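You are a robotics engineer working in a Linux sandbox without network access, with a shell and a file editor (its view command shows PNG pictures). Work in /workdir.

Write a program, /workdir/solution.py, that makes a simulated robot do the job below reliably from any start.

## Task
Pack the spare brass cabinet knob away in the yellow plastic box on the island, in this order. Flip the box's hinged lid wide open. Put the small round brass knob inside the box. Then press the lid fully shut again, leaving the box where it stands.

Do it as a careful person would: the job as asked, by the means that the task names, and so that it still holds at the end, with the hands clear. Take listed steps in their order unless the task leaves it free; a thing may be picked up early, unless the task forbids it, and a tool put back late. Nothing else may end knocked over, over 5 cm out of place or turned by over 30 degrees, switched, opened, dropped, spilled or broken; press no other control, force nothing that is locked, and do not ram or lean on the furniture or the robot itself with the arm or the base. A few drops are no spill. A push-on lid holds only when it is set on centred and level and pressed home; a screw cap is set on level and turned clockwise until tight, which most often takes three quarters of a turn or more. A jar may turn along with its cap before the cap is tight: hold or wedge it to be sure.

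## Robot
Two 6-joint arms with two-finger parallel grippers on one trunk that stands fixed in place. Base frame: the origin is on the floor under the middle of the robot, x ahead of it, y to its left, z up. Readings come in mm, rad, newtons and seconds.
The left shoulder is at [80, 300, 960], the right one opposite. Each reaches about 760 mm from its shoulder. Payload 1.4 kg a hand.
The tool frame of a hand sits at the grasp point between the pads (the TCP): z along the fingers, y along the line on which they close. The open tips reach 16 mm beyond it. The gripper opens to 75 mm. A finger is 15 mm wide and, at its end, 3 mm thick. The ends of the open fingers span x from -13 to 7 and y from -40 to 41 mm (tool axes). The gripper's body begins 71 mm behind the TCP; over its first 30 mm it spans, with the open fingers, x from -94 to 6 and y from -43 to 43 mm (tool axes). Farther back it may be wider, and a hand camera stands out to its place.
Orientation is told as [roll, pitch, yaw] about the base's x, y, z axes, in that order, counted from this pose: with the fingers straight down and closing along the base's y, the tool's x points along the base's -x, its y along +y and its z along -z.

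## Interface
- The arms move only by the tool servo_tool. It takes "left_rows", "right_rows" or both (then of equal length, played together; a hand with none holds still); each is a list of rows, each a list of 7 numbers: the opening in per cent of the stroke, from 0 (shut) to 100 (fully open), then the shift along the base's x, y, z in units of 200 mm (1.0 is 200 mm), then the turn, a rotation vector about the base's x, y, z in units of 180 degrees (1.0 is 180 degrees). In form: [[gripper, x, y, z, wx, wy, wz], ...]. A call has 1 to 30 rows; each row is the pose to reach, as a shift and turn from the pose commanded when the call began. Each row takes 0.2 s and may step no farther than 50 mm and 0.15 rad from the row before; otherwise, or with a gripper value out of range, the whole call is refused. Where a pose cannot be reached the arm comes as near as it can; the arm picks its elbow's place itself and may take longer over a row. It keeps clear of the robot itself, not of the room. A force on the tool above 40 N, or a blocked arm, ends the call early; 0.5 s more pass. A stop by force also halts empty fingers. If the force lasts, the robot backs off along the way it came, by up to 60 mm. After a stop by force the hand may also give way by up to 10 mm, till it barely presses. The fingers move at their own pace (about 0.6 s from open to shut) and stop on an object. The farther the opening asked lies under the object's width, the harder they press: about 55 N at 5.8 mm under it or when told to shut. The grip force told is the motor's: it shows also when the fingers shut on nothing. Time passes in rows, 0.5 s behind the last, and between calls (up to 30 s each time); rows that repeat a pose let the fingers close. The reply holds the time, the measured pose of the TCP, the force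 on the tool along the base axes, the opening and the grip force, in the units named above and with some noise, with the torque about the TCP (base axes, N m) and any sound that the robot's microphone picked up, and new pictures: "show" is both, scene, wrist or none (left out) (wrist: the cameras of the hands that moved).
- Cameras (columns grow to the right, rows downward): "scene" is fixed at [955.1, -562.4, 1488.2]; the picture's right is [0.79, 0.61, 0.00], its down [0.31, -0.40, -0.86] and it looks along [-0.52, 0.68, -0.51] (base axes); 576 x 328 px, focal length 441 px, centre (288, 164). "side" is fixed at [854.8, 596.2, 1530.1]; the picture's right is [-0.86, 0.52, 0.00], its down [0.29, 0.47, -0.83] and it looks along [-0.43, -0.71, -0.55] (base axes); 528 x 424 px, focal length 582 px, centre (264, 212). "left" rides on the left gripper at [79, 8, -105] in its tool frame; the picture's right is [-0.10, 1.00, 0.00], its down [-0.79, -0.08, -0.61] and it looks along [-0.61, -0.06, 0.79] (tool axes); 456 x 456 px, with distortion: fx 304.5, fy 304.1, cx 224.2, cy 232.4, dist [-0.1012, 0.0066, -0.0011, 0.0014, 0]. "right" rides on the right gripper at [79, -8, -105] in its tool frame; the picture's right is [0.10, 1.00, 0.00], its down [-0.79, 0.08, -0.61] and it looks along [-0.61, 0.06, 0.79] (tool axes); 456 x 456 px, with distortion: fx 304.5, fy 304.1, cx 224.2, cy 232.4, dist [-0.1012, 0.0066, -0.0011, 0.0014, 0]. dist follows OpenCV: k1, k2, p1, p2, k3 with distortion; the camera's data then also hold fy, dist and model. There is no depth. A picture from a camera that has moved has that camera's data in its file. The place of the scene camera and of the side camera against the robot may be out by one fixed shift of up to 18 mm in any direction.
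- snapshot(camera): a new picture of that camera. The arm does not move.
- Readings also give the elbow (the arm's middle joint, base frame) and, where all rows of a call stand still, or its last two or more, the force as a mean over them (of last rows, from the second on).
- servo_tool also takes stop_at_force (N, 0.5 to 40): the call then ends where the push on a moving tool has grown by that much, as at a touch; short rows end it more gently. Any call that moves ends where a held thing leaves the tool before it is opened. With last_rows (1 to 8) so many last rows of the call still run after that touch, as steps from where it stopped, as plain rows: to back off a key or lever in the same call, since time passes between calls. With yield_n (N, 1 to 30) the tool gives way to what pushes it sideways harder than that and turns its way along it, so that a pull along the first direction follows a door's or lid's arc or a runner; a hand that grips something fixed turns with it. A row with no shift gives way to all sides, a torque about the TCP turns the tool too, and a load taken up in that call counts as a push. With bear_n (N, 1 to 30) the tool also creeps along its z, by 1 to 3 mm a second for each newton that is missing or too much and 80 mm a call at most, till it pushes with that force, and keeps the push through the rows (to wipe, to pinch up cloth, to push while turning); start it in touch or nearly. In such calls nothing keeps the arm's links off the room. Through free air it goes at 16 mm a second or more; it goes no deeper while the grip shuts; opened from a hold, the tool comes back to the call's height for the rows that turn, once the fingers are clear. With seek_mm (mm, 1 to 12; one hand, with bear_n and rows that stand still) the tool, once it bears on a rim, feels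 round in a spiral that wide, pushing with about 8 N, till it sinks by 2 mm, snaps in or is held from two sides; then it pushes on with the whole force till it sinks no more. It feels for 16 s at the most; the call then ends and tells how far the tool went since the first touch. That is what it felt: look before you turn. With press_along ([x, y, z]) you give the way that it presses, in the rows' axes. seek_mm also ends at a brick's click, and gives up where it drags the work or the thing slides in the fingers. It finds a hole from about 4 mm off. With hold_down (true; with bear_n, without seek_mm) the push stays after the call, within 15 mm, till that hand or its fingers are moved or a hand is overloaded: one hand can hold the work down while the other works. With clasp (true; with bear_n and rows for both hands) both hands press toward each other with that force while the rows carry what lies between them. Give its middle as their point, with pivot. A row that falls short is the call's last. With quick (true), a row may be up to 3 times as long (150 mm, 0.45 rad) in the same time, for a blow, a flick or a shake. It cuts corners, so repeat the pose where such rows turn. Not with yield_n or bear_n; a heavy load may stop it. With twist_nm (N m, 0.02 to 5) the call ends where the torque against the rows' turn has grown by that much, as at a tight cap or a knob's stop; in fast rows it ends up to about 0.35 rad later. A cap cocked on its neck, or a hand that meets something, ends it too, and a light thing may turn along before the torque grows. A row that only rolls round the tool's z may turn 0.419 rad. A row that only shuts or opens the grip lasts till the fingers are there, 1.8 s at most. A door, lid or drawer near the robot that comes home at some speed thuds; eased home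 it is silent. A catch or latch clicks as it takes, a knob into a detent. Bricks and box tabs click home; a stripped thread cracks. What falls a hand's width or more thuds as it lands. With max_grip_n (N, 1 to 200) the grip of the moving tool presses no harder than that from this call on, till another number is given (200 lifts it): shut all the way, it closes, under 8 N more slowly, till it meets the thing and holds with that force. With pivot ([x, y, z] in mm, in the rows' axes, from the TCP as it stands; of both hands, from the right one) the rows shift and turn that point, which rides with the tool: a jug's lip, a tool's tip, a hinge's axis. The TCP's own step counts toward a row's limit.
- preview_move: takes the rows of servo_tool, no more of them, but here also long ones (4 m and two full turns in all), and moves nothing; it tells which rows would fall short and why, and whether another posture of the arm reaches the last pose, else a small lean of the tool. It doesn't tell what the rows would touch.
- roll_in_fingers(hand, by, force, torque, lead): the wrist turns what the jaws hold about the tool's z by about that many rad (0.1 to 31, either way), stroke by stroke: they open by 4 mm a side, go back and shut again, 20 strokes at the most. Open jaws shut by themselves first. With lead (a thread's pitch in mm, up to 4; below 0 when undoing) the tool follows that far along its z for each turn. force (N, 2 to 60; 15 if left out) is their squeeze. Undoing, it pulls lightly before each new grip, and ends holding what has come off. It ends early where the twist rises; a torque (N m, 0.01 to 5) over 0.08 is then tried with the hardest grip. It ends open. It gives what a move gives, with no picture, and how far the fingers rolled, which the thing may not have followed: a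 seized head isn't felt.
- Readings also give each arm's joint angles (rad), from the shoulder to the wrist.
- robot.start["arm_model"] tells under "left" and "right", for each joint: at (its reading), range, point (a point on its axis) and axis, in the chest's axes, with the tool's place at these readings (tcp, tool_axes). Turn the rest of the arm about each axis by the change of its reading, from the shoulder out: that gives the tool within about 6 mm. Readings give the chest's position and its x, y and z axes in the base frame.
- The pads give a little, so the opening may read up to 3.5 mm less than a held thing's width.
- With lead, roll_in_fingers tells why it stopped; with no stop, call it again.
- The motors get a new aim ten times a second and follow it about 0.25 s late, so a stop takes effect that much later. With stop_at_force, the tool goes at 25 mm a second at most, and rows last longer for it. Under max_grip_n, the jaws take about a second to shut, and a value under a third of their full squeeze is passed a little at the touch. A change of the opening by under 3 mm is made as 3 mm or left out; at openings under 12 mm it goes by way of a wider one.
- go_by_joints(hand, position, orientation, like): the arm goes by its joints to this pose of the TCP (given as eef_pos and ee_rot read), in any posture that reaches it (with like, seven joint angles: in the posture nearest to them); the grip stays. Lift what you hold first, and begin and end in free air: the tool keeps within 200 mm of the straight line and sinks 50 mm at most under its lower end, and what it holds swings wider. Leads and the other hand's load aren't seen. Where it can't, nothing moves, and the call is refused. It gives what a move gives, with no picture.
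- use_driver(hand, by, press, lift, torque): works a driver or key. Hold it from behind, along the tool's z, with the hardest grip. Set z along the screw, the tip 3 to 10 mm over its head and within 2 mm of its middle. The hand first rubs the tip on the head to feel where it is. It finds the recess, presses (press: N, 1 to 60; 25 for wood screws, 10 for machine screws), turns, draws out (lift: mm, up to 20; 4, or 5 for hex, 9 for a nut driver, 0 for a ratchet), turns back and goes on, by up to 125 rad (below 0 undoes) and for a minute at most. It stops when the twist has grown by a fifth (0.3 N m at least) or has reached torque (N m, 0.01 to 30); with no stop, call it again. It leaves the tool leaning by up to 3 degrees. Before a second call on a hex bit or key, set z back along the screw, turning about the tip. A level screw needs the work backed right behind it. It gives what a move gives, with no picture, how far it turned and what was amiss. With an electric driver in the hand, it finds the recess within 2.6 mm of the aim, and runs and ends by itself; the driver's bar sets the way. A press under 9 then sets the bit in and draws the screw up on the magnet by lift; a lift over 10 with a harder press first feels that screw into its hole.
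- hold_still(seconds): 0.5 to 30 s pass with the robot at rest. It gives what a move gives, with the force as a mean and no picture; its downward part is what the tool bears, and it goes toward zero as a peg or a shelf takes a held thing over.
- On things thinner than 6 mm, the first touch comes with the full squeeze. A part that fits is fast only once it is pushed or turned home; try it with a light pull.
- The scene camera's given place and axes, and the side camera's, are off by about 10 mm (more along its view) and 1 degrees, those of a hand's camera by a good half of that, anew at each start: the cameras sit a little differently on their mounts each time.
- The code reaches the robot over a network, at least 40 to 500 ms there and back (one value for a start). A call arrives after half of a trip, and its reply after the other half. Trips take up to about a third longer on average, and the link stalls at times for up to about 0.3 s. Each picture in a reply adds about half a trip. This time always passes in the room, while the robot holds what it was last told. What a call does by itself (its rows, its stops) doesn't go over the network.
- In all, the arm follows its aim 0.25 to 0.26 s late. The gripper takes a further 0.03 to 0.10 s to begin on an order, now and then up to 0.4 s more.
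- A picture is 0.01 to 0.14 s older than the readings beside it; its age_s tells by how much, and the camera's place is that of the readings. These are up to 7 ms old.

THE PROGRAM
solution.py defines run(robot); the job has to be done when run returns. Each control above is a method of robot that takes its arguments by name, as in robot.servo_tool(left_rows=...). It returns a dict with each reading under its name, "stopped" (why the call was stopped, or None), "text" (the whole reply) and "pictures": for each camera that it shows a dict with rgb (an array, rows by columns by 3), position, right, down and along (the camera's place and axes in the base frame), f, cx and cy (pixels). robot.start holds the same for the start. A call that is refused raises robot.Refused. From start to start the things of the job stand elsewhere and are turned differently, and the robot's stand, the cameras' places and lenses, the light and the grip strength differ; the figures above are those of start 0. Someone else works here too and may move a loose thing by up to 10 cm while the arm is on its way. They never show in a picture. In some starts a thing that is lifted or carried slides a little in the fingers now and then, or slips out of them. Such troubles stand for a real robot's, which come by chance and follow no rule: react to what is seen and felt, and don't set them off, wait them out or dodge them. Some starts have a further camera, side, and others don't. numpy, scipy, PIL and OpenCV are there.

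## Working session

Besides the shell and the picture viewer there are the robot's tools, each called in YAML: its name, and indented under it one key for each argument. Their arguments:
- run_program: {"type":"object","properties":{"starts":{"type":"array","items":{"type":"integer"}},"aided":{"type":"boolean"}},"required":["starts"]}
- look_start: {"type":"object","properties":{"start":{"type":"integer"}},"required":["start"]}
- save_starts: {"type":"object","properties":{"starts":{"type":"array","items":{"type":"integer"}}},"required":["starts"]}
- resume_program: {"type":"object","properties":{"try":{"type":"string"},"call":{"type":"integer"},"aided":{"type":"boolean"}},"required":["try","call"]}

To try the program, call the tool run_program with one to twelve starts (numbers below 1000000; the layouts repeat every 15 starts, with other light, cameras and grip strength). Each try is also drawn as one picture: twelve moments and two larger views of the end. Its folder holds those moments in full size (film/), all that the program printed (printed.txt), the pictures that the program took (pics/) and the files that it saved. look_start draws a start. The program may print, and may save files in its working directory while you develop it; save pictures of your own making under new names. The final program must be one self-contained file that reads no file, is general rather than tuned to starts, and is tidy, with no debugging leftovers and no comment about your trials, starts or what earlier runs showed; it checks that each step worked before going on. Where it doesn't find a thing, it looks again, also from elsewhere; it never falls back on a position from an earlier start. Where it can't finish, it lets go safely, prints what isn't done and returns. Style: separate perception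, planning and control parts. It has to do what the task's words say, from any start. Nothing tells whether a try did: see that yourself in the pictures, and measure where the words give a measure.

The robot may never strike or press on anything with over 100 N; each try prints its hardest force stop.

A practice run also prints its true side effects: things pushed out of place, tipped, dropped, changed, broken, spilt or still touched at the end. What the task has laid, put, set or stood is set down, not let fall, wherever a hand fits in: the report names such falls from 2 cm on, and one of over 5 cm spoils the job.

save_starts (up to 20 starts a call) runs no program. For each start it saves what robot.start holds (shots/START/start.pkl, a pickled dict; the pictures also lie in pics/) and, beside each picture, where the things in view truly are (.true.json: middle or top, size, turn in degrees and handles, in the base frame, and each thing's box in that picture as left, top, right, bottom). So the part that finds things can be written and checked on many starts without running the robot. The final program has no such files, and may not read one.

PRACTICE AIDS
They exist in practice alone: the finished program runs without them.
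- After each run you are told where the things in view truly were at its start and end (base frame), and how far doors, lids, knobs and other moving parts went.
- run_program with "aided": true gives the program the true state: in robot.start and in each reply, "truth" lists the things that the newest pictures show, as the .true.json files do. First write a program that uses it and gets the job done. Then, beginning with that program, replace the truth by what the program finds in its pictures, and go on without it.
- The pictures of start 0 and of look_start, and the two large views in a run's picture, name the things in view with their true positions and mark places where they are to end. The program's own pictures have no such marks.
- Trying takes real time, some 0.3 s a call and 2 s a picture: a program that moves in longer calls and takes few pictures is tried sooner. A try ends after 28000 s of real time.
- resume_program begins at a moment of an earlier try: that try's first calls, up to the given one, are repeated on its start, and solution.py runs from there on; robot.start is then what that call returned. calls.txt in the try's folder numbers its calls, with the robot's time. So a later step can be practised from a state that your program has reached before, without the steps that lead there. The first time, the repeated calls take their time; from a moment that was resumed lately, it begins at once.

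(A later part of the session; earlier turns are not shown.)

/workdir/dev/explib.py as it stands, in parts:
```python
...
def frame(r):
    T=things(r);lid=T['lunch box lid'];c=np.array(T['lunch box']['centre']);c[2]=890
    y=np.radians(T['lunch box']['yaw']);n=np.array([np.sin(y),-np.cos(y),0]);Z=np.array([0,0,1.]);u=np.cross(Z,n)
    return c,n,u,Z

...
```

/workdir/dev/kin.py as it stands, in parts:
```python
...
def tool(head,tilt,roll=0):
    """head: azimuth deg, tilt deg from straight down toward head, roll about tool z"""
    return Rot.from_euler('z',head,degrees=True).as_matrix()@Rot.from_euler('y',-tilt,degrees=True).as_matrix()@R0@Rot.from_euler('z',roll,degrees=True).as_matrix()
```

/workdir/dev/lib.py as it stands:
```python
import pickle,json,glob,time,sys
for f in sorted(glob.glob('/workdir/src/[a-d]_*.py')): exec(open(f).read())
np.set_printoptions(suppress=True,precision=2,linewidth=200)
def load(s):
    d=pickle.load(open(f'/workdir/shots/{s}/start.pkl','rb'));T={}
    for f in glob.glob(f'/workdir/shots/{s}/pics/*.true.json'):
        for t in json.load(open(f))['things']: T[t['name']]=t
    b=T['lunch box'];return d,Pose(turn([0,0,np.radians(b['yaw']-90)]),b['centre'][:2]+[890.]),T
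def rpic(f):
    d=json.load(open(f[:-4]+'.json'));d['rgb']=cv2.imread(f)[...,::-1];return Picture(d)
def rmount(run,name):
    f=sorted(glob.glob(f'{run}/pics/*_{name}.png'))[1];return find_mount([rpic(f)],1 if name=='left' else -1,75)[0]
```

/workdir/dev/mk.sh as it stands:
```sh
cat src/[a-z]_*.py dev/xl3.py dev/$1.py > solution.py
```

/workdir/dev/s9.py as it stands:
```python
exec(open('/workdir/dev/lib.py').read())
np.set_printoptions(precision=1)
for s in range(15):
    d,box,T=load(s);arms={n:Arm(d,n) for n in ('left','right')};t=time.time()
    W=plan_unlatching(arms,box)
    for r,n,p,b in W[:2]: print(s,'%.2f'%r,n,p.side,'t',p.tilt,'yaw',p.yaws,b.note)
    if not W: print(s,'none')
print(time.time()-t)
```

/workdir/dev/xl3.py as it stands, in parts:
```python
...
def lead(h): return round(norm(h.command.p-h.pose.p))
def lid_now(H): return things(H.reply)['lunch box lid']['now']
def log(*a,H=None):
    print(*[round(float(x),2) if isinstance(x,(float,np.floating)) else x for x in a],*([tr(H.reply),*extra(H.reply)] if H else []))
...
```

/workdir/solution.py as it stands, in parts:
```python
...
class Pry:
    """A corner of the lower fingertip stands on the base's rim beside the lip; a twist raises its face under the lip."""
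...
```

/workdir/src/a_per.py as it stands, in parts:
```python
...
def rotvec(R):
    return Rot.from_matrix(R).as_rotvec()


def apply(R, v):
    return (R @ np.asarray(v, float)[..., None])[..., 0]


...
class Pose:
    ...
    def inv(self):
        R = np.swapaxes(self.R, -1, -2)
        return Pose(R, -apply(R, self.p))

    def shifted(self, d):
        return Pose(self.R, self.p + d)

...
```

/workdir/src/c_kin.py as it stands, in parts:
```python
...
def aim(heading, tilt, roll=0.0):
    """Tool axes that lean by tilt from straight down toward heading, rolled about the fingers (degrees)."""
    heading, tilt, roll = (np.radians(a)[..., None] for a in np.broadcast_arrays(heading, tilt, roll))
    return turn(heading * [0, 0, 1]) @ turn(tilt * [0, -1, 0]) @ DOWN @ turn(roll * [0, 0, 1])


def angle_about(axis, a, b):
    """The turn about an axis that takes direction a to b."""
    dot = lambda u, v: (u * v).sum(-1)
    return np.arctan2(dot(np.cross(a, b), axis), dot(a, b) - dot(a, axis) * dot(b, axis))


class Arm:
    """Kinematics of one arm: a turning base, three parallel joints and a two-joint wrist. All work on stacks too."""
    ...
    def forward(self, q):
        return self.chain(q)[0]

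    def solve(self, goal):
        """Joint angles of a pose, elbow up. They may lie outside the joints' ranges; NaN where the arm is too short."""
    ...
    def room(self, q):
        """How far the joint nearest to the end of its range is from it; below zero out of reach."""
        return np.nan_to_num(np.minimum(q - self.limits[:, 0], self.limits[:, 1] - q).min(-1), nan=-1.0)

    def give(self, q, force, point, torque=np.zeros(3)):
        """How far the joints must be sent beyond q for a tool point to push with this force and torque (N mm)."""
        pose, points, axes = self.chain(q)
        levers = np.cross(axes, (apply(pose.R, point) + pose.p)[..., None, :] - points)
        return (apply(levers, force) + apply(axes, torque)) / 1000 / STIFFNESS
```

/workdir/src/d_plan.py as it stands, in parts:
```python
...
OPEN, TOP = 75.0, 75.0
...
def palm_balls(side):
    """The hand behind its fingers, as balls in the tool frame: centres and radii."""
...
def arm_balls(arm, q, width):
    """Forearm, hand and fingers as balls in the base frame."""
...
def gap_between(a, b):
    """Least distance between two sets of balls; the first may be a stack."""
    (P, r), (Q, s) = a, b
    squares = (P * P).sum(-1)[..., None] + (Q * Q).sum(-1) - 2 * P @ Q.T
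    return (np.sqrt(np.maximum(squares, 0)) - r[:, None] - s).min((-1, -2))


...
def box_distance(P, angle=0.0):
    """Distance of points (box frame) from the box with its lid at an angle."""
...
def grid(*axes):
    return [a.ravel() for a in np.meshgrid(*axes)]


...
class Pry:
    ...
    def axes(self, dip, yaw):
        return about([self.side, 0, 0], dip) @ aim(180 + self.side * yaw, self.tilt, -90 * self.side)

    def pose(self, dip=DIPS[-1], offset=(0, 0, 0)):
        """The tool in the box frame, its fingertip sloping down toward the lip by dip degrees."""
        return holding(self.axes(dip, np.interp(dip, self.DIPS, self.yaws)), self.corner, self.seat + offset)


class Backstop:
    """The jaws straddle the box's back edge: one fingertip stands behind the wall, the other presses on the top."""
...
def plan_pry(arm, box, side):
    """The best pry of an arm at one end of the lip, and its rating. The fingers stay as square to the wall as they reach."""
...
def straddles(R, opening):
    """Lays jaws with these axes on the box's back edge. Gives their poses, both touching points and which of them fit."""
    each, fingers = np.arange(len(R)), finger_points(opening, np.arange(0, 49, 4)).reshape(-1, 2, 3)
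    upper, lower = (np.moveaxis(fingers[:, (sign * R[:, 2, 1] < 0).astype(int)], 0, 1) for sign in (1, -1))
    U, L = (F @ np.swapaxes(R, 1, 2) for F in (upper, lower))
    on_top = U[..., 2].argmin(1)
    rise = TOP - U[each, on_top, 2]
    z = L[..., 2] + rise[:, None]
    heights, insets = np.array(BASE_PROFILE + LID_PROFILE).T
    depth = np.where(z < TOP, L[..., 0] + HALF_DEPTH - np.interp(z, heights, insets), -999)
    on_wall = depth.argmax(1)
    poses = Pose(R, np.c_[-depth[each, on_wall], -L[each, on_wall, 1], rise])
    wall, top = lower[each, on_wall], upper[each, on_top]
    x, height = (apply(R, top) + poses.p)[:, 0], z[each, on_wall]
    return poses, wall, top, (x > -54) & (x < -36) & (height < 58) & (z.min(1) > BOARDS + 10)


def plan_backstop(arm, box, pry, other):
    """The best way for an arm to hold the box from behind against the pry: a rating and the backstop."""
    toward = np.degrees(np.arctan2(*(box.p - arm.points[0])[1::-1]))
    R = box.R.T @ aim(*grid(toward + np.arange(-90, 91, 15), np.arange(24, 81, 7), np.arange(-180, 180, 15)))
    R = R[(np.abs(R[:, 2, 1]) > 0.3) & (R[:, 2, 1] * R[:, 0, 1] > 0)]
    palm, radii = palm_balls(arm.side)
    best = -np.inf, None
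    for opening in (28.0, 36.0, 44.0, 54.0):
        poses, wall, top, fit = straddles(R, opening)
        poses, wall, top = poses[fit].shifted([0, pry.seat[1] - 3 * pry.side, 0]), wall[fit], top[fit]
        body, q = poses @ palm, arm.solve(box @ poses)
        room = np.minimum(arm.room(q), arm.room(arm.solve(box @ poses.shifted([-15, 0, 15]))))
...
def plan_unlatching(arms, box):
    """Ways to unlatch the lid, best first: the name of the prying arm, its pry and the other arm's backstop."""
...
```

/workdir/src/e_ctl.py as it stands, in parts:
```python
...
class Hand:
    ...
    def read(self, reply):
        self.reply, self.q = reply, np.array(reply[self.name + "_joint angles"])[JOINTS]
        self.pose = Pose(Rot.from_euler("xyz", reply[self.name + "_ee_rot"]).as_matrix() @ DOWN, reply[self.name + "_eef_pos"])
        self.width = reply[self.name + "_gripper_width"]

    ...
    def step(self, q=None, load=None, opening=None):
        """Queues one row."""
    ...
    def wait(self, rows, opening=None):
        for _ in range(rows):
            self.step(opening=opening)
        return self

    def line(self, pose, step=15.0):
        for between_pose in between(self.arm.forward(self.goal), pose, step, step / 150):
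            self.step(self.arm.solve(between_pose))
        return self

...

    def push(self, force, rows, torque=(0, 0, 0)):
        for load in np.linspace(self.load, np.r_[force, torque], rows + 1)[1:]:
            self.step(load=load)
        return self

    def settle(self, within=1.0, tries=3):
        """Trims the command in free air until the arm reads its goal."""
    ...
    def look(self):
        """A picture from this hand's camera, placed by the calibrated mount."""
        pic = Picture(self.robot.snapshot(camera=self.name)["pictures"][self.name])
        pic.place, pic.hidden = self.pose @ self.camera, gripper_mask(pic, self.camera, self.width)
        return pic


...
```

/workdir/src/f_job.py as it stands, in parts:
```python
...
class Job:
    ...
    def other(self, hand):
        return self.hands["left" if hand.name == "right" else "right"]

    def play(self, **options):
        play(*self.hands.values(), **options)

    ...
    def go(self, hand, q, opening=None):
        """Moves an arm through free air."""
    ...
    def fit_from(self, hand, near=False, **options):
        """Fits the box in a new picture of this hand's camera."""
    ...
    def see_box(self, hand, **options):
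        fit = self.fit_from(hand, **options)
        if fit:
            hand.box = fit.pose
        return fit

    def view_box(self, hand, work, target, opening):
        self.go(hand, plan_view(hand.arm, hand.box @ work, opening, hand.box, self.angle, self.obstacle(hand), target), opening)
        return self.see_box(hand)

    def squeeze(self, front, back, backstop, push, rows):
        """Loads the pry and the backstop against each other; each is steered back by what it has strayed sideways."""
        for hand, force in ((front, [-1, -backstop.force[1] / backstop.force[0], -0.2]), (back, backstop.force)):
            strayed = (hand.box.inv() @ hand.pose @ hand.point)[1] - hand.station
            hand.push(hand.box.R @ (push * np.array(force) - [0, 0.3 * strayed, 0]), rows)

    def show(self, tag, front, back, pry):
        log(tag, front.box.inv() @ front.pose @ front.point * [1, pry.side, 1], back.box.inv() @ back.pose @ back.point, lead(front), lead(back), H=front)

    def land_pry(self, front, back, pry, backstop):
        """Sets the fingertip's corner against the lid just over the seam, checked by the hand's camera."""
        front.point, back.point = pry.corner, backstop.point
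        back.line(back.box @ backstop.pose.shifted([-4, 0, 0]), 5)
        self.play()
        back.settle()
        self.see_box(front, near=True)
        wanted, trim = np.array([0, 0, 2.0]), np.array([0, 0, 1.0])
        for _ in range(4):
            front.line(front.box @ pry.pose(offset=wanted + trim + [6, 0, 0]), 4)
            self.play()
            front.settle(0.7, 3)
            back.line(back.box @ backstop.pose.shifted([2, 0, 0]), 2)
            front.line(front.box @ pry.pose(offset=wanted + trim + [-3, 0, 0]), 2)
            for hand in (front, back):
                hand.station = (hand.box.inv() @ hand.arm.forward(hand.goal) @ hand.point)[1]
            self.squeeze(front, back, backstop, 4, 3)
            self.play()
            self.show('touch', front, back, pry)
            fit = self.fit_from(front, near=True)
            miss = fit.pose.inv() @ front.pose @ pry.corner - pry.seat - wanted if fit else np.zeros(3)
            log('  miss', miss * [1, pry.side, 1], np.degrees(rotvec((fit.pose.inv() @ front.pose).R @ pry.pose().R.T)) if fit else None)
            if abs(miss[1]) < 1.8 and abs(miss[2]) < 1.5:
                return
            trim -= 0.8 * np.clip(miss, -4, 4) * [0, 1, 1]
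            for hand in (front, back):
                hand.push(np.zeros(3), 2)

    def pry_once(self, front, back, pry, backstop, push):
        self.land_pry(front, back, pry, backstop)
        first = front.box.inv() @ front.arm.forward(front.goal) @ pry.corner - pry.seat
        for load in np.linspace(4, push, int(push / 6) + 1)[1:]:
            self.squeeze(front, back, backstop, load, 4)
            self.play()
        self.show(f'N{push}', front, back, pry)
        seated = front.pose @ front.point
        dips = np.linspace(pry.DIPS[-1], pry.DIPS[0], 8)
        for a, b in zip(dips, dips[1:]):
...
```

```bash
cd /workdir && cat > dev/s11.py <<'EOF'
exec(open('/workdir/dev/lib.py').read())
np.set_printoptions(precision=2)
for s in (10,1):
    d,box,T=load(s);arms={n:Arm(d,n) for n in ('left','right')}
    for n in arms:
        for side in (1,-1):
            r,p=plan_pry(arms[n],box,side)
            P=Pry(side,49,np.full(6,9.));q=arms[n].solve(box@P.pose(0))
            print(s,n,side,r,p and (p.tilt,p.yaws),np.degrees(q).round())
    arm=arms['left']
    toward = np.degrees(np.arctan2(*(box.p - arm.points[0])[1::-1]))
    G=grid(toward + np.arange(-90, 91, 10), np.arange(10, 81, 5), np.arange(-180, 180, 10))
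    R = box.R.T @ aim(*G);k=(np.abs(R[:, 2, 1]) > 0.2) & (R[:, 2, 1] * R[:, 0, 1] > 0);R=R[k];G=np.array(G).T[k]
    palm, radii = palm_balls(arm.side)
    for opening in (20,28,36,44,54,64,75):
        poses, wall, top, fit = straddles(R, opening)
        poses=poses.shifted([0,41.5,0]);q=arm.solve(box@poses);room=arm.room(q);body=poses@palm
        W, T = (apply(poses.R, point) + poses.p for point in (wall, top))
        a=fit&(room>0.05);b=a&(np.abs(T[:,1])<80);c=b&((box_distance(body) - radii).min(1) > 10)
        force, torque = Backstop(poses, opening, wall, top, None).load(15, 10)
        sent = q + arm.give(q, box.R @ force, wall, torque @ box.R.T);r2=np.where(c,arm.room(sent),-9);k=r2.argmax()
        print(opening,fit.sum(),a.sum(),b.sum(),c.sum(),r2[k].round(2),G[k].round(),np.degrees(q[k]).round(),W[k].round(),T[k].round())
EOF
python3 dev/s11.py
```

```text
10 left 1 -inf None [ 46.  33.  77.  59. 138. 165.]
10 left -1 0.6799999999999999 (49, array([9., 9., 9., 9., 9., 9.])) [ 45.  23.  94.  34. 131. -40.]
10 right 1 0.6799999999999999 (49, array([9., 9., 9., 9., 9., 9.])) [ 45.  22.  99.  11.  98. -83.]
10 right -1 -inf None [ 48.  24.  94.  17. 113. 112.]
20 0 0 0 0 -9.0 [-115.   15. -120.] [18. 18. nan nan 75. 22.] [-63.  42.  72.] [-67.  67.  75.]
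28 193 28 28 2 0.5 [-65.  55. -60.] [10. 52. 48. 41. 48. 21.] [-68.  42.  55.] [-54.  55.  75.]
36 399 50 49 3 0.31 [-65.  50. -40.] [13. 54. 39. 51. 53.  1.] [-68.  42.  57.] [-40.  56.  75.]
44 331 42 36 4 0.53 [-65.  55. -70.] [10. 54. 47. 39. 48. 31.] [-69.  42.  43.] [-54.  68.  75.]
54 152 14 3 1 0.3 [-65.  50. -60.] [13. 60. 32. 52. 53. 20.] [-69.  42.  44.] [-42.  78.  75.]
64 112 6 0 0 -9.0 [-115.   15. -120.] [19. 18. nan nan 75. 24.] [-67.  42.  62.] [-58. 105.  75.]
75 77 4 0 0 -9.0 [-115.   15. -120.] [20. 18. nan nan 75. 24.] [-67.  42.  60.] [-55. 115.  75.]
1 left 1 -inf None [ 44.  17. 100.  47. 137. 158.]
1 left -1 0.6799999999999999 (49, array([9., 9., 9., 9., 9., 9.])) [ 43.   9. 113.  26. 129. -46.]
1 right 1 0.6799999999999999 (49, array([9., 9., 9., 9., 9., 9.])) [ 53.  26.  93.  15. 106. -75.]
1 right -1 -inf None [ 56.  30.  85.  25. 121. 121.]
20 0 0 0 0 -9.0 [-112.   15. -120.] [15. 16. nan nan 75. 23.] [-63.  42.  72.] [-70.  67.  75.]
28 169 27 27 3 0.39 [-72.  55. -60.] [ 6. 48. 54. 48. 42.  8.] [-68.  42.  55.] [-53.  54.  75.]
36 351 51 50 9 0.32 [-62.  45. -50.] [10. 44. 55. 49. 56.  8.] [-68.  42.  55.] [-47.  63.  75.]
44 293 53 46 14 0.43 [-72.  55. -70.] [ 6. 50. 54. 46. 42. 18.] [-69.  42.  43.] [-52.  67.  75.]
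54 155 22 8 5 0.35 [-62.  45. -50.] [11. 44. 57. 47. 57.  9.] [-69.  42.  46.] [-38.  74.  75.]
64 109 17 6 0 -9.0 [-112.   15. -120.] [16. 17. nan nan 75. 24.] [-67.  42.  62.] [-66. 106.  75.]
75 91 6 3 0 -9.0 [-112.   15. -120.] [16. 17. nan nan 75. 24.] [-67.  42.  60.] [-63. 116.  75.]
```

```bash
cd /workdir && sed -i 's/toward + np.arange(-90, 91, 15), np.arange(24, 81, 7), np.arange(-180, 180, 15)/toward + np.arange(-90, 91, 7.5), np.arange(35, 81, 5), np.arange(-180, 180, 10)/' src/d_plan.py && python3 dev/s9.py | cut -c1-220 | sed 's/t 4. yaw .9. 9. 9. 9. 9. 9.. //'
```

```text
0 0.44 left 1 room 0.37 lead 107 gap 43 w 36.0 cl 1.2 W [-68.8  41.5  42.3] T [-53.9  43.5  75. ] z [ 0.7 -0.7 -0.3] x [ 0.6  0.7 -0.3]
1 -0.24 right 1 room 0.33 lead 97 gap 19 w 28.0 cl 2.4 W [-67.9  41.5  55.1] T [-52.4  53.8  75. ] z [ 0.1  0.8 -0.6] x [ 0.8 -0.4 -0.4]
2 0.97 left 1 t 49 yaw [ 9.  9.  9.  9.  9. 11.] room 0.71 lead 66 gap 45 w 36.0 cl 1.2 W [-69.   41.5  43.2] T [-53.7  48.8  75. ] z [ 0.9 -0.3 -0.3] x [ 0.2  0.9 -0.3]
3 0.79 left 1 t 49 yaw [ 9.  9.  9. 13. 19. 26.] room 0.68 lead 49 gap 45 w 36.0 cl 1.2 W [-68.8  41.5  42.4] T [-53.7  54.6  75. ] z [ 0.9  0.  -0.4] x [-0.  1. -0.]
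4 1.15 left 1 room 0.49 lead 26 gap 46 w 44.0 cl 1.2 W [-68.7  41.5  41.6] T [-53.3  68.9  75. ] z [ 0.9  0.  -0.4] x [-0.2  0.9 -0.3]
5 0.87 right -1 room 0.35 lead 83 gap 43 w 36.0 cl 1.2 W [-68.8 -41.5  42.3] T [-53.9 -43.9  75. ] z [ 0.7  0.7 -0.3] x [ 0.6 -0.7 -0.3]
6 0.91 left 1 room 0.71 lead 85 gap 45 w 36.0 cl 1.2 W [-68.9  41.5  42.9] T [-53.3  37.1  75. ] z [ 0.7 -0.6 -0.4] x [ 0.6  0.8 -0.2]
7 -0.36 left 1 room 0.33 lead 141 gap 54 w 44.0 cl 1.4 W [-68.   41.5  36.1] T [-50.   31.3  75. ] z [ 0.2 -0.9 -0.3] x [ 0.9  0.3 -0.3]
8 0.89 right -1 t 49 yaw [ 9.  9.  9. 12. 19. 26.] room 0.72 lead 29 gap 48 w 36.0 cl 1.2 W [-68.8 -41.5  42.4] T [-53.6 -41.2  75. ] z [ 0.9  0.  -0.4] x [ 0. -1. -0.]
9 0.93 right -1 room 0.27 lead 79 gap 53 w 36.0 cl 1.2 W [-68.8 -41.5  42.3] T [-53.8 -39.9  75. ] z [ 0.5  0.8 -0.3] x [ 0.8 -0.5 -0.3]
9 -0.79 right 1 room 0.59 lead 133 gap 24 w 44.0 cl 1.4 W [-68.7  41.5  41.1] T [-50.9  63.2  75. ] z [ 0.1  0.8 -0.6] x [ 0.9 -0.3 -0.3]
10 -1.53 right 1 room 0.26 lead 126 gap 5 w 36.0 cl 3.5 W [-67.6  41.5  57.3] T [-40.6  57.4  75. ] z [-0.   0.8 -0.6] x [ 0.7 -0.5 -0.6]
11 0.62 left 1 t 61 yaw [ 9.  9.  9. 11. 17. 22.] room 0.78 lead 43 gap 45 w 54.0 cl 1.4 W [-69.   41.5  44.2] T [-50.6  -0.8  75. ] z [ 0.8 -0.1 -0.6] x [0.5 0.8 0.4]
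12 0.70 right -1 t 49 yaw [ 9.  9.  9. 13. 20. 27.] room 0.95 lead 67 gap 46 w 36.0 cl 1.2 W [-69.  -41.5  43.2] T [-53.1 -47.3  75. ] z [ 0.8  0.4 -0.3] x [ 0.3 -0.9 -0.3]
13 -0.34 left 1 room 0.59 lead 139 gap 52 w 36.0 cl 1.6 W [-69.   41.5  45.7] T [-50.5  31.7  75. ] z [ 0.  -0.9 -0.3] x [ 0.9  0.2 -0.5]
14 0.86 right -1 room 0.23 lead 64 gap 40 w 36.0 cl 1.2 W [-68.8 -41.5  42.3] T [-53.8 -40.6  75. ] z [ 0.5  0.8 -0.3] x [ 0.8 -0.6 -0.3]
14 0.68 right 1 room 0.24 lead 71 gap 36 w 36.0 cl 1.2 W [-68.8  41.5  42.3] T [-53.8  40.5  75. ] z [ 0.6  0.7 -0.3] x [ 0.7 -0.7 -0.3]
0.20096397399902344
```

```bash
cd /workdir && sed -i 's/(x > -54) & (x < -36)/(x > -52) \& (x < -36)/' src/d_plan.py && python3 - <<'EOF'
s=open('src/f_job.py').read()
a=s.index('    def squeeze(')
s=s[:a]+'''    def show(self, tag, front, back, pry):
        log(tag, front.box.inv() @ front.pose @ front.point * [1, pry.side, 1], back.box.inv() @ back.pose @ back.point, lead(front), lead(back), H=front)

    def move(self, hand, pose, within=None):
        """Takes a hand straight to a pose in the box frame."""
        hand.line(hand.box @ pose, 4)
        self.play()
        if within:
            hand.settle(within)

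    def hold_box(self, hand, backstop):
        """Sets the jaws on the box's back edge and presses the box onto the table."""
        self.view_box(hand, backstop.pose, [-20, 0, 45], 30)
        self.go(hand, hand.arm.solve(hand.box @ backstop.pose.shifted([-18, 0, 18])), backstop.opening)
        self.move(hand, backstop.pose.shifted([-5, 0, 6]), 1.5)
        hand.point = backstop.wall
        hand.line(hand.box @ backstop.pose.shifted([1, 0, 4]), 2).line(hand.box @ backstop.pose.shifted([1.5, 0, -1]), 2)
        hand.push(*backstop.load(1.5, 8), 5)
        self.play()
        log('pinned', hand.box.inv() @ hand.pose @ hand.point - backstop.pose @ hand.point, H=hand)

    def land_pry(self, front, back, pry):
        """Sets the fingertip's corner against the lid just over the seam, checked by the hand's camera."""
        front.point, wanted, trim = pry.corner, np.array([0, 0, 2.5]), np.zeros(3)
        self.move(front, pry.pose(offset=[9, 0, 4]), 2)
        self.see_box(front, near=True)
        for _ in range(4):
            self.move(front, pry.pose(offset=wanted + trim + [2.5, 0, 0]), 0.7)
            log('  set', (front.box.inv() @ front.pose @ pry.corner - pry.seat - wanted - trim) * [1, pry.side, 1])
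            front.line(front.box @ pry.pose(offset=wanted + trim), 2).push([-3.5, 0, 0], (0, 0, 0), 3)
            self.play()
            fit = self.fit_from(front, near=True)
            miss = fit.pose.inv() @ front.pose @ pry.corner - pry.seat - wanted if fit else np.zeros(3)
            log('  miss', miss * [1, pry.side, 1], np.degrees(rotvec((fit.pose.inv() @ front.pose).R @ pry.pose().R.T)) if fit else None, H=front)
            if abs(miss[1]) < 2 and abs(miss[2]) < 2.2:
                return
            trim -= 0.6 * np.clip(miss, -4, 4) * [0, 1, 1]
            front.push((0, 0, 0), (0, 0, 0), 2)

    def twist_pry(self, front, back, pry, backstop, push):
        """Squeezes the box between the hands and twists the fingertip up under the lip, all in one call."""
        first = front.box.inv() @ front.arm.forward(front.goal) @ pry.corner - pry.seat
        front.push([-push, 0, -0.2 * push], (0, 0, 0), 6)
        back.push(*backstop.load(push - 2, 10), 6).wait(16)
        for dip in np.linspace(pry.DIPS[-1], pry.DIPS[0], 15)[1:]:
            front.step(front.arm.solve(front.box @ pry.pose(dip, first - [0, 0, np.interp(dip, [-10, 10], [4, 0])])))
        front.wait(2).push([-3, 0, 0], (0, 0, 0), 7)
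        back.push(*backstop.load(1.5, 8), 7)
        log('rows', len(front.rows), len(back.rows))
        preview(front, back)
        self.play()

    def unlatch(self):
        _, name, pry, backstop = plan_unlatching(self.arms, self.hands["left"].box)[0]
        log(name, pry.side, pry.tilt, pry.yaws, backstop.note)
        front = self.hands[name]
        back = self.other(front)
        self.hold_box(back, backstop)
        self.view_box(front, pry.pose(), [40, 0, 45], OPEN)
        for push in (17, 21, 25):
            self.go(front, front.arm.solve(front.box @ pry.pose(offset=[18, 0, 8])))
            try:
                self.land_pry(front, back, pry)
                self.twist_pry(front, back, pry, backstop, push)
                self.show(f'N{push}', front, back, pry)
            except Stopped as e:
                log('STOP', str(e)[:70], H=front)
            front.push((0, 0, 0), (0, 0, 0), 2).line(front.pose.shifted(front.box.R @ [20, 0, 8]), 4)
            self.play()
            self.go(front, front.arm.solve(front.box @ pry.pose(offset=[30, 0, 8])))
            front.look()
            log('out', H=front)
            if lid_now(front) > 2:
                log('POPPED', push)
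                break
            if back.adrift:
                return
            self.see_box(front)
        back.push((0, 0, 0), (0, 0, 0), 4).line(back.pose.shifted(back.box.R @ [-12, 0, 15]), 4)
        self.play()
        log('released', H=front)
'''
open('src/f_job.py','w').write(s)
s=open('src/e_ctl.py').read()
s=s.replace('''    def push(self, force, rows, torque=(0, 0, 0)):
        for load in np.linspace(self.load, np.r_[force, torque], rows + 1)[1:]:''','''    def push(self, force, torque, rows):
        """Queues a steady change to this load, given in the box frame."""
        for load in np.linspace(self.load, np.r_[self.box.R @ force, self.box.R @ torque], rows + 1)[1:]:''')
open('src/e_ctl.py','w').write(s)
open('dev/xl3.py','a').write('''def preview(*hands):
    rows={h.name+'_rows':[[float(np.clip(o/0.75,0,100)),*((p.p-h.command.p)/200).tolist(),*(rotvec(p.R@h.command.R.T)/np.pi).tolist()] for p,o in h.rows[:30]] for h in hands}
    t=hands[0].robot.preview_move(**rows)['text']
    print('  PV',t[:250].replace('\\n',' '))
''')
EOF
sh dev/mk.sh e31
```

```text
(no output)
```

run_program:
  starts: [1,10,13,2]
  aided: true

```text
start 1: the program crashed; ended at 8 s after 5 calls; force stops 0; side effects: none; picture: runs/045_start1/film.png
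truly, at the start (base frame, mm): lunch box lid middle [487.0, 127.0, 957.0], turned to -0.0 degrees (shut 0.0, open 105.0); brass cabinet knob middle [563.0, -275.0, 903.0], turned 121.0 degrees; lunch box middle [489.0, 128.0, 911.0], turned -68.0 degrees; shelf edge with loose banding middle [710.0, 350.0, 899.0], turned 90.0 degrees; undrilled drawer front middle [740.0, -320.0, 899.0], turned 88.0 degrees
truly, at the end (base frame, mm): lunch box lid middle [487.0, 127.0, 957.0], turned to -0.0 degrees (shut 0.0, open 105.0); brass cabinet knob middle [563.0, -275.0, 903.0], turned 121.0 degrees; lunch box middle [489.0, 128.0, 911.0], turned -68.0 degrees; shelf edge with loose banding middle [710.0, 350.0, 899.0], turned 90.0 degrees; patched filler panel middle [740.0, 30.0, 899.0], turned 92.0 degrees; cabinet bar pull middle [880.0, 50.0, 896.0], turned 90.0 degrees; drawer bottom on its frame middle [900.0, 370.0, 901.0], turned 90.0 degrees
truly, parts that move: lunch box lid turns from 0 (shut) to 105 (open) degrees: -0 at the start, -0 to -0 on the way, -0 at the end
right 1 49 [9. 9. 9. 9. 9. 9.] room 0.37 lead 97 gap 9 w 44.0 cl 1.4 W [-68.7  41.5  41.1] T [-51.1  63.4  75. ] z [ 0.1  0.8 -0.6] x [ 0.9 -0.3 -0.3]
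Traceback (most recent call last):
  File "solution.py", line 930, in run
    J.get_ready();J.unlatch()
                  ~~~~~~~~~^^
  File "solution.py", line 868, in unlatch
    self.hold_box(back, backstop)
    ~~~~~~~~~~~~~^^^^^^^^^^^^^^^^
  File "solution.py", line 824, in hold_box
    self.go(hand, hand.arm.solve(hand.box @ backstop.pose.shifted([-18, 0, 18])), backstop.opening)
    ~~~~~~~^^^^^^^^^^^^^^^^^^^^^^^^^^^^^^^^^^^^^^^^^^^^^^^^^^^^^^^^^^^^^^^^^^^^^^^^^^^^^^^^^^^^^^^^
  File "solution.py", line 779, in go
    hand.swing(via)
    ~~~~~~~~~~^^^^^
  File "solution.py", line 701, in swing
    n = int(max(norm(self.arm.forward(q).p - self.arm.forward(first).p) / 28, np.abs(q - first).max() / 0.085)) + 2
        ~~~^^^^^^^^^^^^^^^^^^^^^^^^^^^^^^^^^^^^^^^^^^^^^^^^^^^^^^^^^^^^^^^^^^^^^^^^^^^^^^^^^^^^^^^^^^^^^^^^^^^^
ValueError: cannot convert float NaN to integer

start 10: the program crashed; ended at 8 s after 5 calls; force stops 0; side effects: none; picture: runs/045_start10/film.png
truly, at the start (base frame, mm): lunch box lid middle [518.0, 81.0, 957.0], turned to -0.0 degrees (shut 0.0, open 105.0); brass cabinet knob middle [486.0, -77.0, 903.0], turned -112.0 degrees; lunch box middle [520.0, 82.0, 911.0], turned -65.0 degrees; shelf edge with loose banding middle [710.0, 350.0, 899.0], turned 90.0 degrees; undrilled drawer front middle [740.0, -320.0, 899.0], turned 88.0 degrees
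truly, at the end (base frame, mm): lunch box lid middle [518.0, 81.0, 957.0], turned to -0.0 degrees (shut 0.0, open 105.0); brass cabinet knob middle [486.0, -77.0, 903.0], turned -112.0 degrees; lunch box middle [520.0, 82.0, 911.0], turned -65.0 degrees; patched filler panel middle [740.0, 30.0, 899.0], turned 92.0 degrees; shelf edge with loose banding middle [710.0, 350.0, 899.0], turned 90.0 degrees; cabinet bar pull middle [880.0, 50.0, 896.0], turned 90.0 degrees; cabinet bar pull middle [925.0, 50.0, 896.0], turned 93.0 degrees
truly, parts that move: lunch box lid turns from 0 (shut) to 105 (open) degrees: -0 at the start, -0 to -0 on the way, -0 at the end
right 1 49 [9. 9. 9. 9. 9. 9.] room 0.26 lead 126 gap 5 w 36.0 cl 3.5 W [-67.6  41.5  57.3] T [-40.6  57.4  75. ] z [-0.   0.8 -0.6] x [ 0.7 -0.5 -0.6]
Traceback (most recent call last):
  File "solution.py", line 930, in run
    J.get_ready();J.unlatch()
                  ~~~~~~~~~^^
  File "solution.py", line 868, in unlatch
    self.hold_box(back, backstop)
    ~~~~~~~~~~~~~^^^^^^^^^^^^^^^^
  File "solution.py", line 824, in hold_box
    self.go(hand, hand.arm.solve(hand.box @ backstop.pose.shifted([-18, 0, 18])), backstop.opening)
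    ~~~~~~~^^^^^^^^^^^^^^^^^^^^^^^^^^^^^^^^^^^^^^^^^^^^^^^^^^^^^^^^^^^^^^^^^^^^^^^^^^^^^^^^^^^^^^^^
  File "solution.py", line 779, in go
    hand.swing(via)
    ~~~~~~~~~~^^^^^
  File "solution.py", line 701, in swing
    n = int(max(norm(self.arm.forward(q).p - self.arm.forward(first).p) / 28, np.abs(q - first).max() / 0.085)) + 2
        ~~~^^^^^^^^^^^^^^^^^^^^^^^^^^^^^^^^^^^^^^^^^^^^^^^^^^^^^^^^^^^^^^^^^^^^^^^^^^^^^^^^^^^^^^^^^^^^^^^^^^^^
ValueError: cannot convert float NaN to integer

start 13: the program ran to its end; ended at 50 s after 25 calls; force stops 0; side effects: none; picture: runs/045_start13/film.png
truly, at the start (base frame, mm): lunch box lid middle [589.0, 83.0, 957.0], turned to -0.0 degrees (shut 0.0, open 105.0); brass cabinet knob middle [652.0, -89.0, 903.0], turned -84.0 degrees; lunch box middle [591.0, 82.0, 911.0], turned -117.0 degrees; shelf edge with loose banding middle [810.0, 350.0, 899.0], turned 90.0 degrees; undrilled drawer front middle [840.0, -320.0, 899.0], turned 88.0 degrees
truly, at the end (base frame, mm): lunch box lid middle [586.0, 86.0, 960.0], turned to 2.6 degrees (shut 0.0, open 105.0); brass cabinet knob middle [652.0, -89.0, 903.0], turned -84.0 degrees; lunch box middle [587.0, 85.0, 912.0], turned -118.0 degrees; patched filler panel middle [840.0, 30.0, 899.0], turned 92.0 degrees; cabinet bar pull middle [980.0, 50.0, 896.0], turned 90.0 degrees; shelf edge with loose banding middle [810.0, 350.0, 899.0], turned 90.0 degrees; undrilled drawer front middle [840.0, -320.0, 899.0], turned 88.0 degrees; cabinet bar pull middle [1025.0, 50.0, 896.0], turned 93.0 degrees
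truly, parts that move: lunch box lid turns from 0 (shut) to 105 (open) degrees: -0 at the start, -0 to 4.7 on the way, 2.6 at the end
left 1 49 [9. 9. 9. 9. 9. 9.] room 0.59 lead 139 gap 52 w 36.0 cl 1.6 W [-69.   41.5  45.7] T [-50.5  31.7  75. ] z [ 0.  -0.9 -0.3] x [ 0.9  0.2 -0.5]
pinned [-1.1 -1.2 -3.1]  |box 0,0,1 0d lid -0.0
  set [ 2.5  0.3 -0. ]
  miss [ 0.4  0.9 -1.3] [ 0.  -0.8  0.2]  |box 0,0,1 0d lid -0.0
rows 29 29
  PV every row is in reach
N17 [61.7 40.6 43.9] [-62.6  40.8  44.1] 11 77  |box -3,2,1 -1d lid 4.7
out  |box -4,3,1 -1d lid 2.5
POPPED 17
released  |box -4,3,1 -1d lid 2.6

start 2: the program ran to its end; ended at 61 s after 39 calls; force stops 0; side effects: none; picture: runs/045_start2/film.png
truly, at the start (base frame, mm): lunch box lid middle [510.0, 93.0, 957.0], turned to -0.0 degrees (shut 0.0, open 105.0); brass cabinet knob middle [580.0, -242.0, 903.0], turned 169.0 degrees; lunch box middle [510.0, 90.0, 911.0], turned -178.0 degrees; shelf edge with loose banding middle [710.0, 250.0, 899.0], turned 90.0 degrees
truly, at the end (base frame, mm): lunch box lid middle [511.0, 93.0, 960.0], turned to 2.6 degrees (shut 0.0, open 105.0); brass cabinet knob middle [580.0, -242.0, 903.0], turned 169.0 degrees; lunch box middle [511.0, 91.0, 912.0], turned -179.0 degrees; shelf edge with loose banding middle [710.0, 250.0, 899.0], turned 90.0 degrees; patched filler panel middle [740.0, -70.0, 899.0], turned 92.0 degrees; cabinet bar pull middle [880.0, -50.0, 896.0], turned 90.0 degrees; drawer bottom on its frame middle [900.0, 270.0, 901.0], turned 90.0 degrees
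truly, parts that move: lunch box lid turns from 0 (shut) to 105 (open) degrees: -0 at the start, -0 to 2.8 on the way, 2.6 at the end
left 1 49 [ 9.  9.  9.  9.  9. 11.] room 0.84 lead 73 gap 44 w 44.0 cl 1.3 W [-67.9  41.5  35.1] T [-51.5  32.6  75. ] z [ 0.8 -0.4 -0.4] x [ 0.5  0.9 -0. ]
pinned [ 0.7  1.3 -5.4]  |box 0,0,1 0d lid -0.0
  set [ 1.7  4.7 -0.3]
  miss [0.9 2.5 0.3] [ 0.5 -0.1  0.3]  |box 0,0,1 0d lid -0.0
  set [ 4.   0.  -0.6]
  miss [ 0.3 -0.2 -2.4] [ 0.4 -0.4  0.3]  |box 0,1,1 0d lid -0.0
  set [ 2.3  1.  -2.5]
  miss [ 0.1  0.8 -2. ] [ 0.5 -0.1  0.5]  |box 0,1,1 -1d lid -0.0
rows 29 29
  PV every row is in reach
N17 [65.6 46.1 52.6] [-65.5  42.3  30.2] 10 68  |box 1,0,1 -1d lid 2.8
out  |box 1,0,1 -1d lid 2.6
POPPED 17
released  |box 1,1,1 -1d lid 2.6
```

```bash
cd /workdir && cat > dev/s12.py <<'EOF'
exec(open('/workdir/dev/lib.py').read())
np.set_printoptions(precision=2)
for s in (10,1):
    d,box,T=load(s);arms={n:Arm(d,n) for n in ('left','right')}
    arm=arms['left'];P=arm.points
    if s==10: print(np.degrees(arm.limits).round().T, 'straight',np.degrees(arm.home[2]-angle_about(arm.axes[1],P[2]-P[1],P[3]-P[2])),P.round(),arm.tool.p)
    pry=Pry(1,49,np.full(6,9.));A=arms['right'];q=A.solve(box@pry.pose(-5))
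    other=[arm_balls(A, a, OPEN) for a in (q, q + A.give(q, box.R @ [-18, 0, -4], pry.corner))]
    toward = np.degrees(np.arctan2(*(box.p - arm.points[0])[1::-1]))
    G=grid(toward + np.arange(-90, 91, 5), np.arange(20, 81, 5), np.arange(-180, 180, 10))
    R = box.R.T @ aim(*G);k=(np.abs(R[:, 2, 1]) > 0.2) & (R[:, 2, 1] * R[:, 0, 1] > 0);R=R[k];G=np.array(G).T[k]
    palm, radii = palm_balls(arm.side)
    for y in (41.5,27):
      for opening in (28,36,44,54):
        poses, wall, top, fit = straddles(R, opening)
        poses=poses.shifted([0,y,0]);q=arm.solve(box@poses);room=np.minimum(arm.room(q),arm.room(arm.solve((box@poses).shifted([20,-5,0]))));body=poses@palm
        W, T = (apply(poses.R, point) + poses.p for point in (wall, top))
        c=fit&(room>0.05)&(np.abs(T[:,1])<80)&((box_distance(body) - radii).min(1) > 7)
        force, torque = Backstop(poses, opening, wall, top, None).load(15, 10)
        sent = q + arm.give(q, box.R @ force, wall, torque @ box.R.T);r2=np.where(c,arm.room(sent),-9)
        for k in np.argsort(-r2)[:min(2,c.sum())]:
            print(s,y,opening,c.sum(),r2[k].round(2),G[k].round(),np.degrees(q[k]).round(),W[k].round(),T[k].round(),[gap_between(arm_balls(arm,m[k],opening),o).round() for m,o in zip((q,sent),other)],(box_distance(body[k]) - radii).min().round())
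EOF
python3 dev/s12.py
```

```text
[[-148.  -88.    2.  -88.    2. -118.]
 [ 173.  118.  175.   88.  178.  118.]] straight 13.765740145069307 [[  60.  300.  919.]
 [  80.  300.  960.]
 [ 116.  300. 1221.]
 [ 349.  298. 1125.]
 [ 350.  298. 1051.]
 [ 350.  298. 1016.]] [306.3 297.8 884.3]
10 41.5 36 3 0.52 [-65.  55. -60.] [11. 52. 48. 40. 48. 21.] [-69.  42.  49.] [-50.  59.  75.] [np.float64(63.0), np.float64(25.0)] 9.0
10 41.5 36 3 0.44 [-60.  50. -40.] [14. 49. 48. 43. 56.  6.] [-68.  42.  57.] [-41.  59.  75.] [np.float64(47.0), np.float64(1.0)] 11.0
10 41.5 44 2 0.45 [-60.  50. -50.] [13. 51. 48. 43. 56. 15.] [-69.  42.  49.] [-42.  65.  75.] [np.float64(48.0), np.float64(9.0)] 13.0
10 41.5 44 2 0.44 [-60.  50. -60.] [12. 52. 46. 43. 55. 25.] [-69.  42.  46.] [-49.  68.  75.] [np.float64(58.0), np.float64(17.0)] 11.0
10 41.5 54 1 0.46 [-60.  50. -50.] [14. 51. 48. 42. 56. 16.] [-69.  42.  46.] [-37.  74.  75.] [np.float64(43.0), np.float64(9.0)] 10.0
10 27 36 6 0.54 [-65.  55. -60.] [ 9. 50. 53. 39. 47. 20.] [-69.  27.  49.] [-50.  45.  75.] [np.float64(65.0), np.float64(30.0)] 9.0
10 27 36 6 0.46 [-60.  50. -40.] [13. 46. 54. 42. 55.  5.] [-68.  27.  57.] [-41.  44.  75.] [np.float64(49.0), np.float64(11.0)] 11.0
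10 27 44 2 0.47 [-60.  50. -50.] [12. 48. 53. 41. 55. 14.] [-69.  27.  49.] [-42.  51.  75.] [np.float64(50.0), np.float64(18.0)] 13.0
10 27 44 2 0.47 [-60.  50. -60.] [11. 49. 52. 41. 55. 23.] [-69.  27.  46.] [-49.  53.  75.] [np.float64(59.0), np.float64(25.0)] 11.0
10 27 54 2 0.49 [-60.  50. -50.] [13. 48. 53. 40. 56. 15.] [-69.  27.  46.] [-37.  59.  75.] [np.float64(44.0), np.float64(19.0)] 10.0
10 27 54 2 0.48 [-60.  50. -60.] [12. 51. 49. 41. 55. 24.] [-69.  27.  47.] [-45.  68.  75.] [np.float64(54.0), np.float64(23.0)] 8.0
1 41.5 36 11 0.55 [-67.  55. -60.] [ 6. 43. 65. 37. 45. 15.] [-69.  42.  49.] [-51.  60.  75.] [np.float64(62.0), np.float64(19.0)] 9.0
1 41.5 36 11 0.41 [-72.  55. -60.] [ 6. 48. 55. 47. 42.  8.] [-69.  42.  49.] [-49.  58.  75.] [np.float64(64.0), np.float64(22.0)] 9.0
1 41.5 44 10 0.4 [-67.  50. -50.] [ 9. 44. 59. 45. 49.  4.] [-69.  42.  49.] [-41.  64.  75.] [np.float64(49.0), np.float64(6.0)] 13.0
1 41.5 44 10 0.4 [-67.  50. -60.] [ 8. 46. 57. 46. 49. 13.] [-69.  42.  46.] [-47.  66.  75.] [np.float64(58.0), np.float64(14.0)] 15.0
1 41.5 54 5 0.42 [-67.  50. -60.] [ 9. 46. 57. 45. 50. 14.] [-69.  42.  44.] [-43.  78.  75.] [np.float64(54.0), np.float64(11.0)] 11.0
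1 41.5 54 5 0.35 [-62.  45. -50.] [11. 44. 57. 47. 57.  9.] [-69.  42.  46.] [-38.  74.  75.] [np.float64(45.0), np.float64(-0.0)] 19.0
1 27 36 13 0.55 [-67.  55. -60.] [ 5. 41. 67. 38. 44. 13.] [-69.  27.  49.] [-51.  45.  75.] [np.float64(64.0), np.float64(25.0)] 9.0
1 27 36 13 0.4 [-72.  55. -60.] [ 5. 46. 58. 47. 41.  6.] [-69.  27.  49.] [-49.  44.  75.] [np.float64(66.0), np.float64(28.0)] 9.0
1 27 44 13 0.4 [-67.  50. -50.] [ 7. 42. 62. 45. 49.  3.] [-69.  27.  49.] [-41.  49.  75.] [np.float64(51.0), np.float64(13.0)] 13.0
1 27 44 13 0.4 [-67.  50. -60.] [ 7. 44. 60. 46. 48. 12.] [-69.  27.  46.] [-47.  52.  75.] [np.float64(60.0), np.float64(13.0)] 15.0
1 27 54 10 0.42 [-67.  50. -60.] [ 8. 44. 60. 44. 49. 13.] [-69.  27.  44.] [-43.  64.  75.] [np.float64(54.0), np.float64(12.0)] 11.0
1 27 54 10 0.42 [-67.  50. -70.] [ 7. 46. 58. 45. 49. 22.] [-69.  27.  44.] [-51.  69.  75.] [np.float64(63.0), np.float64(10.0)] 8.0
```

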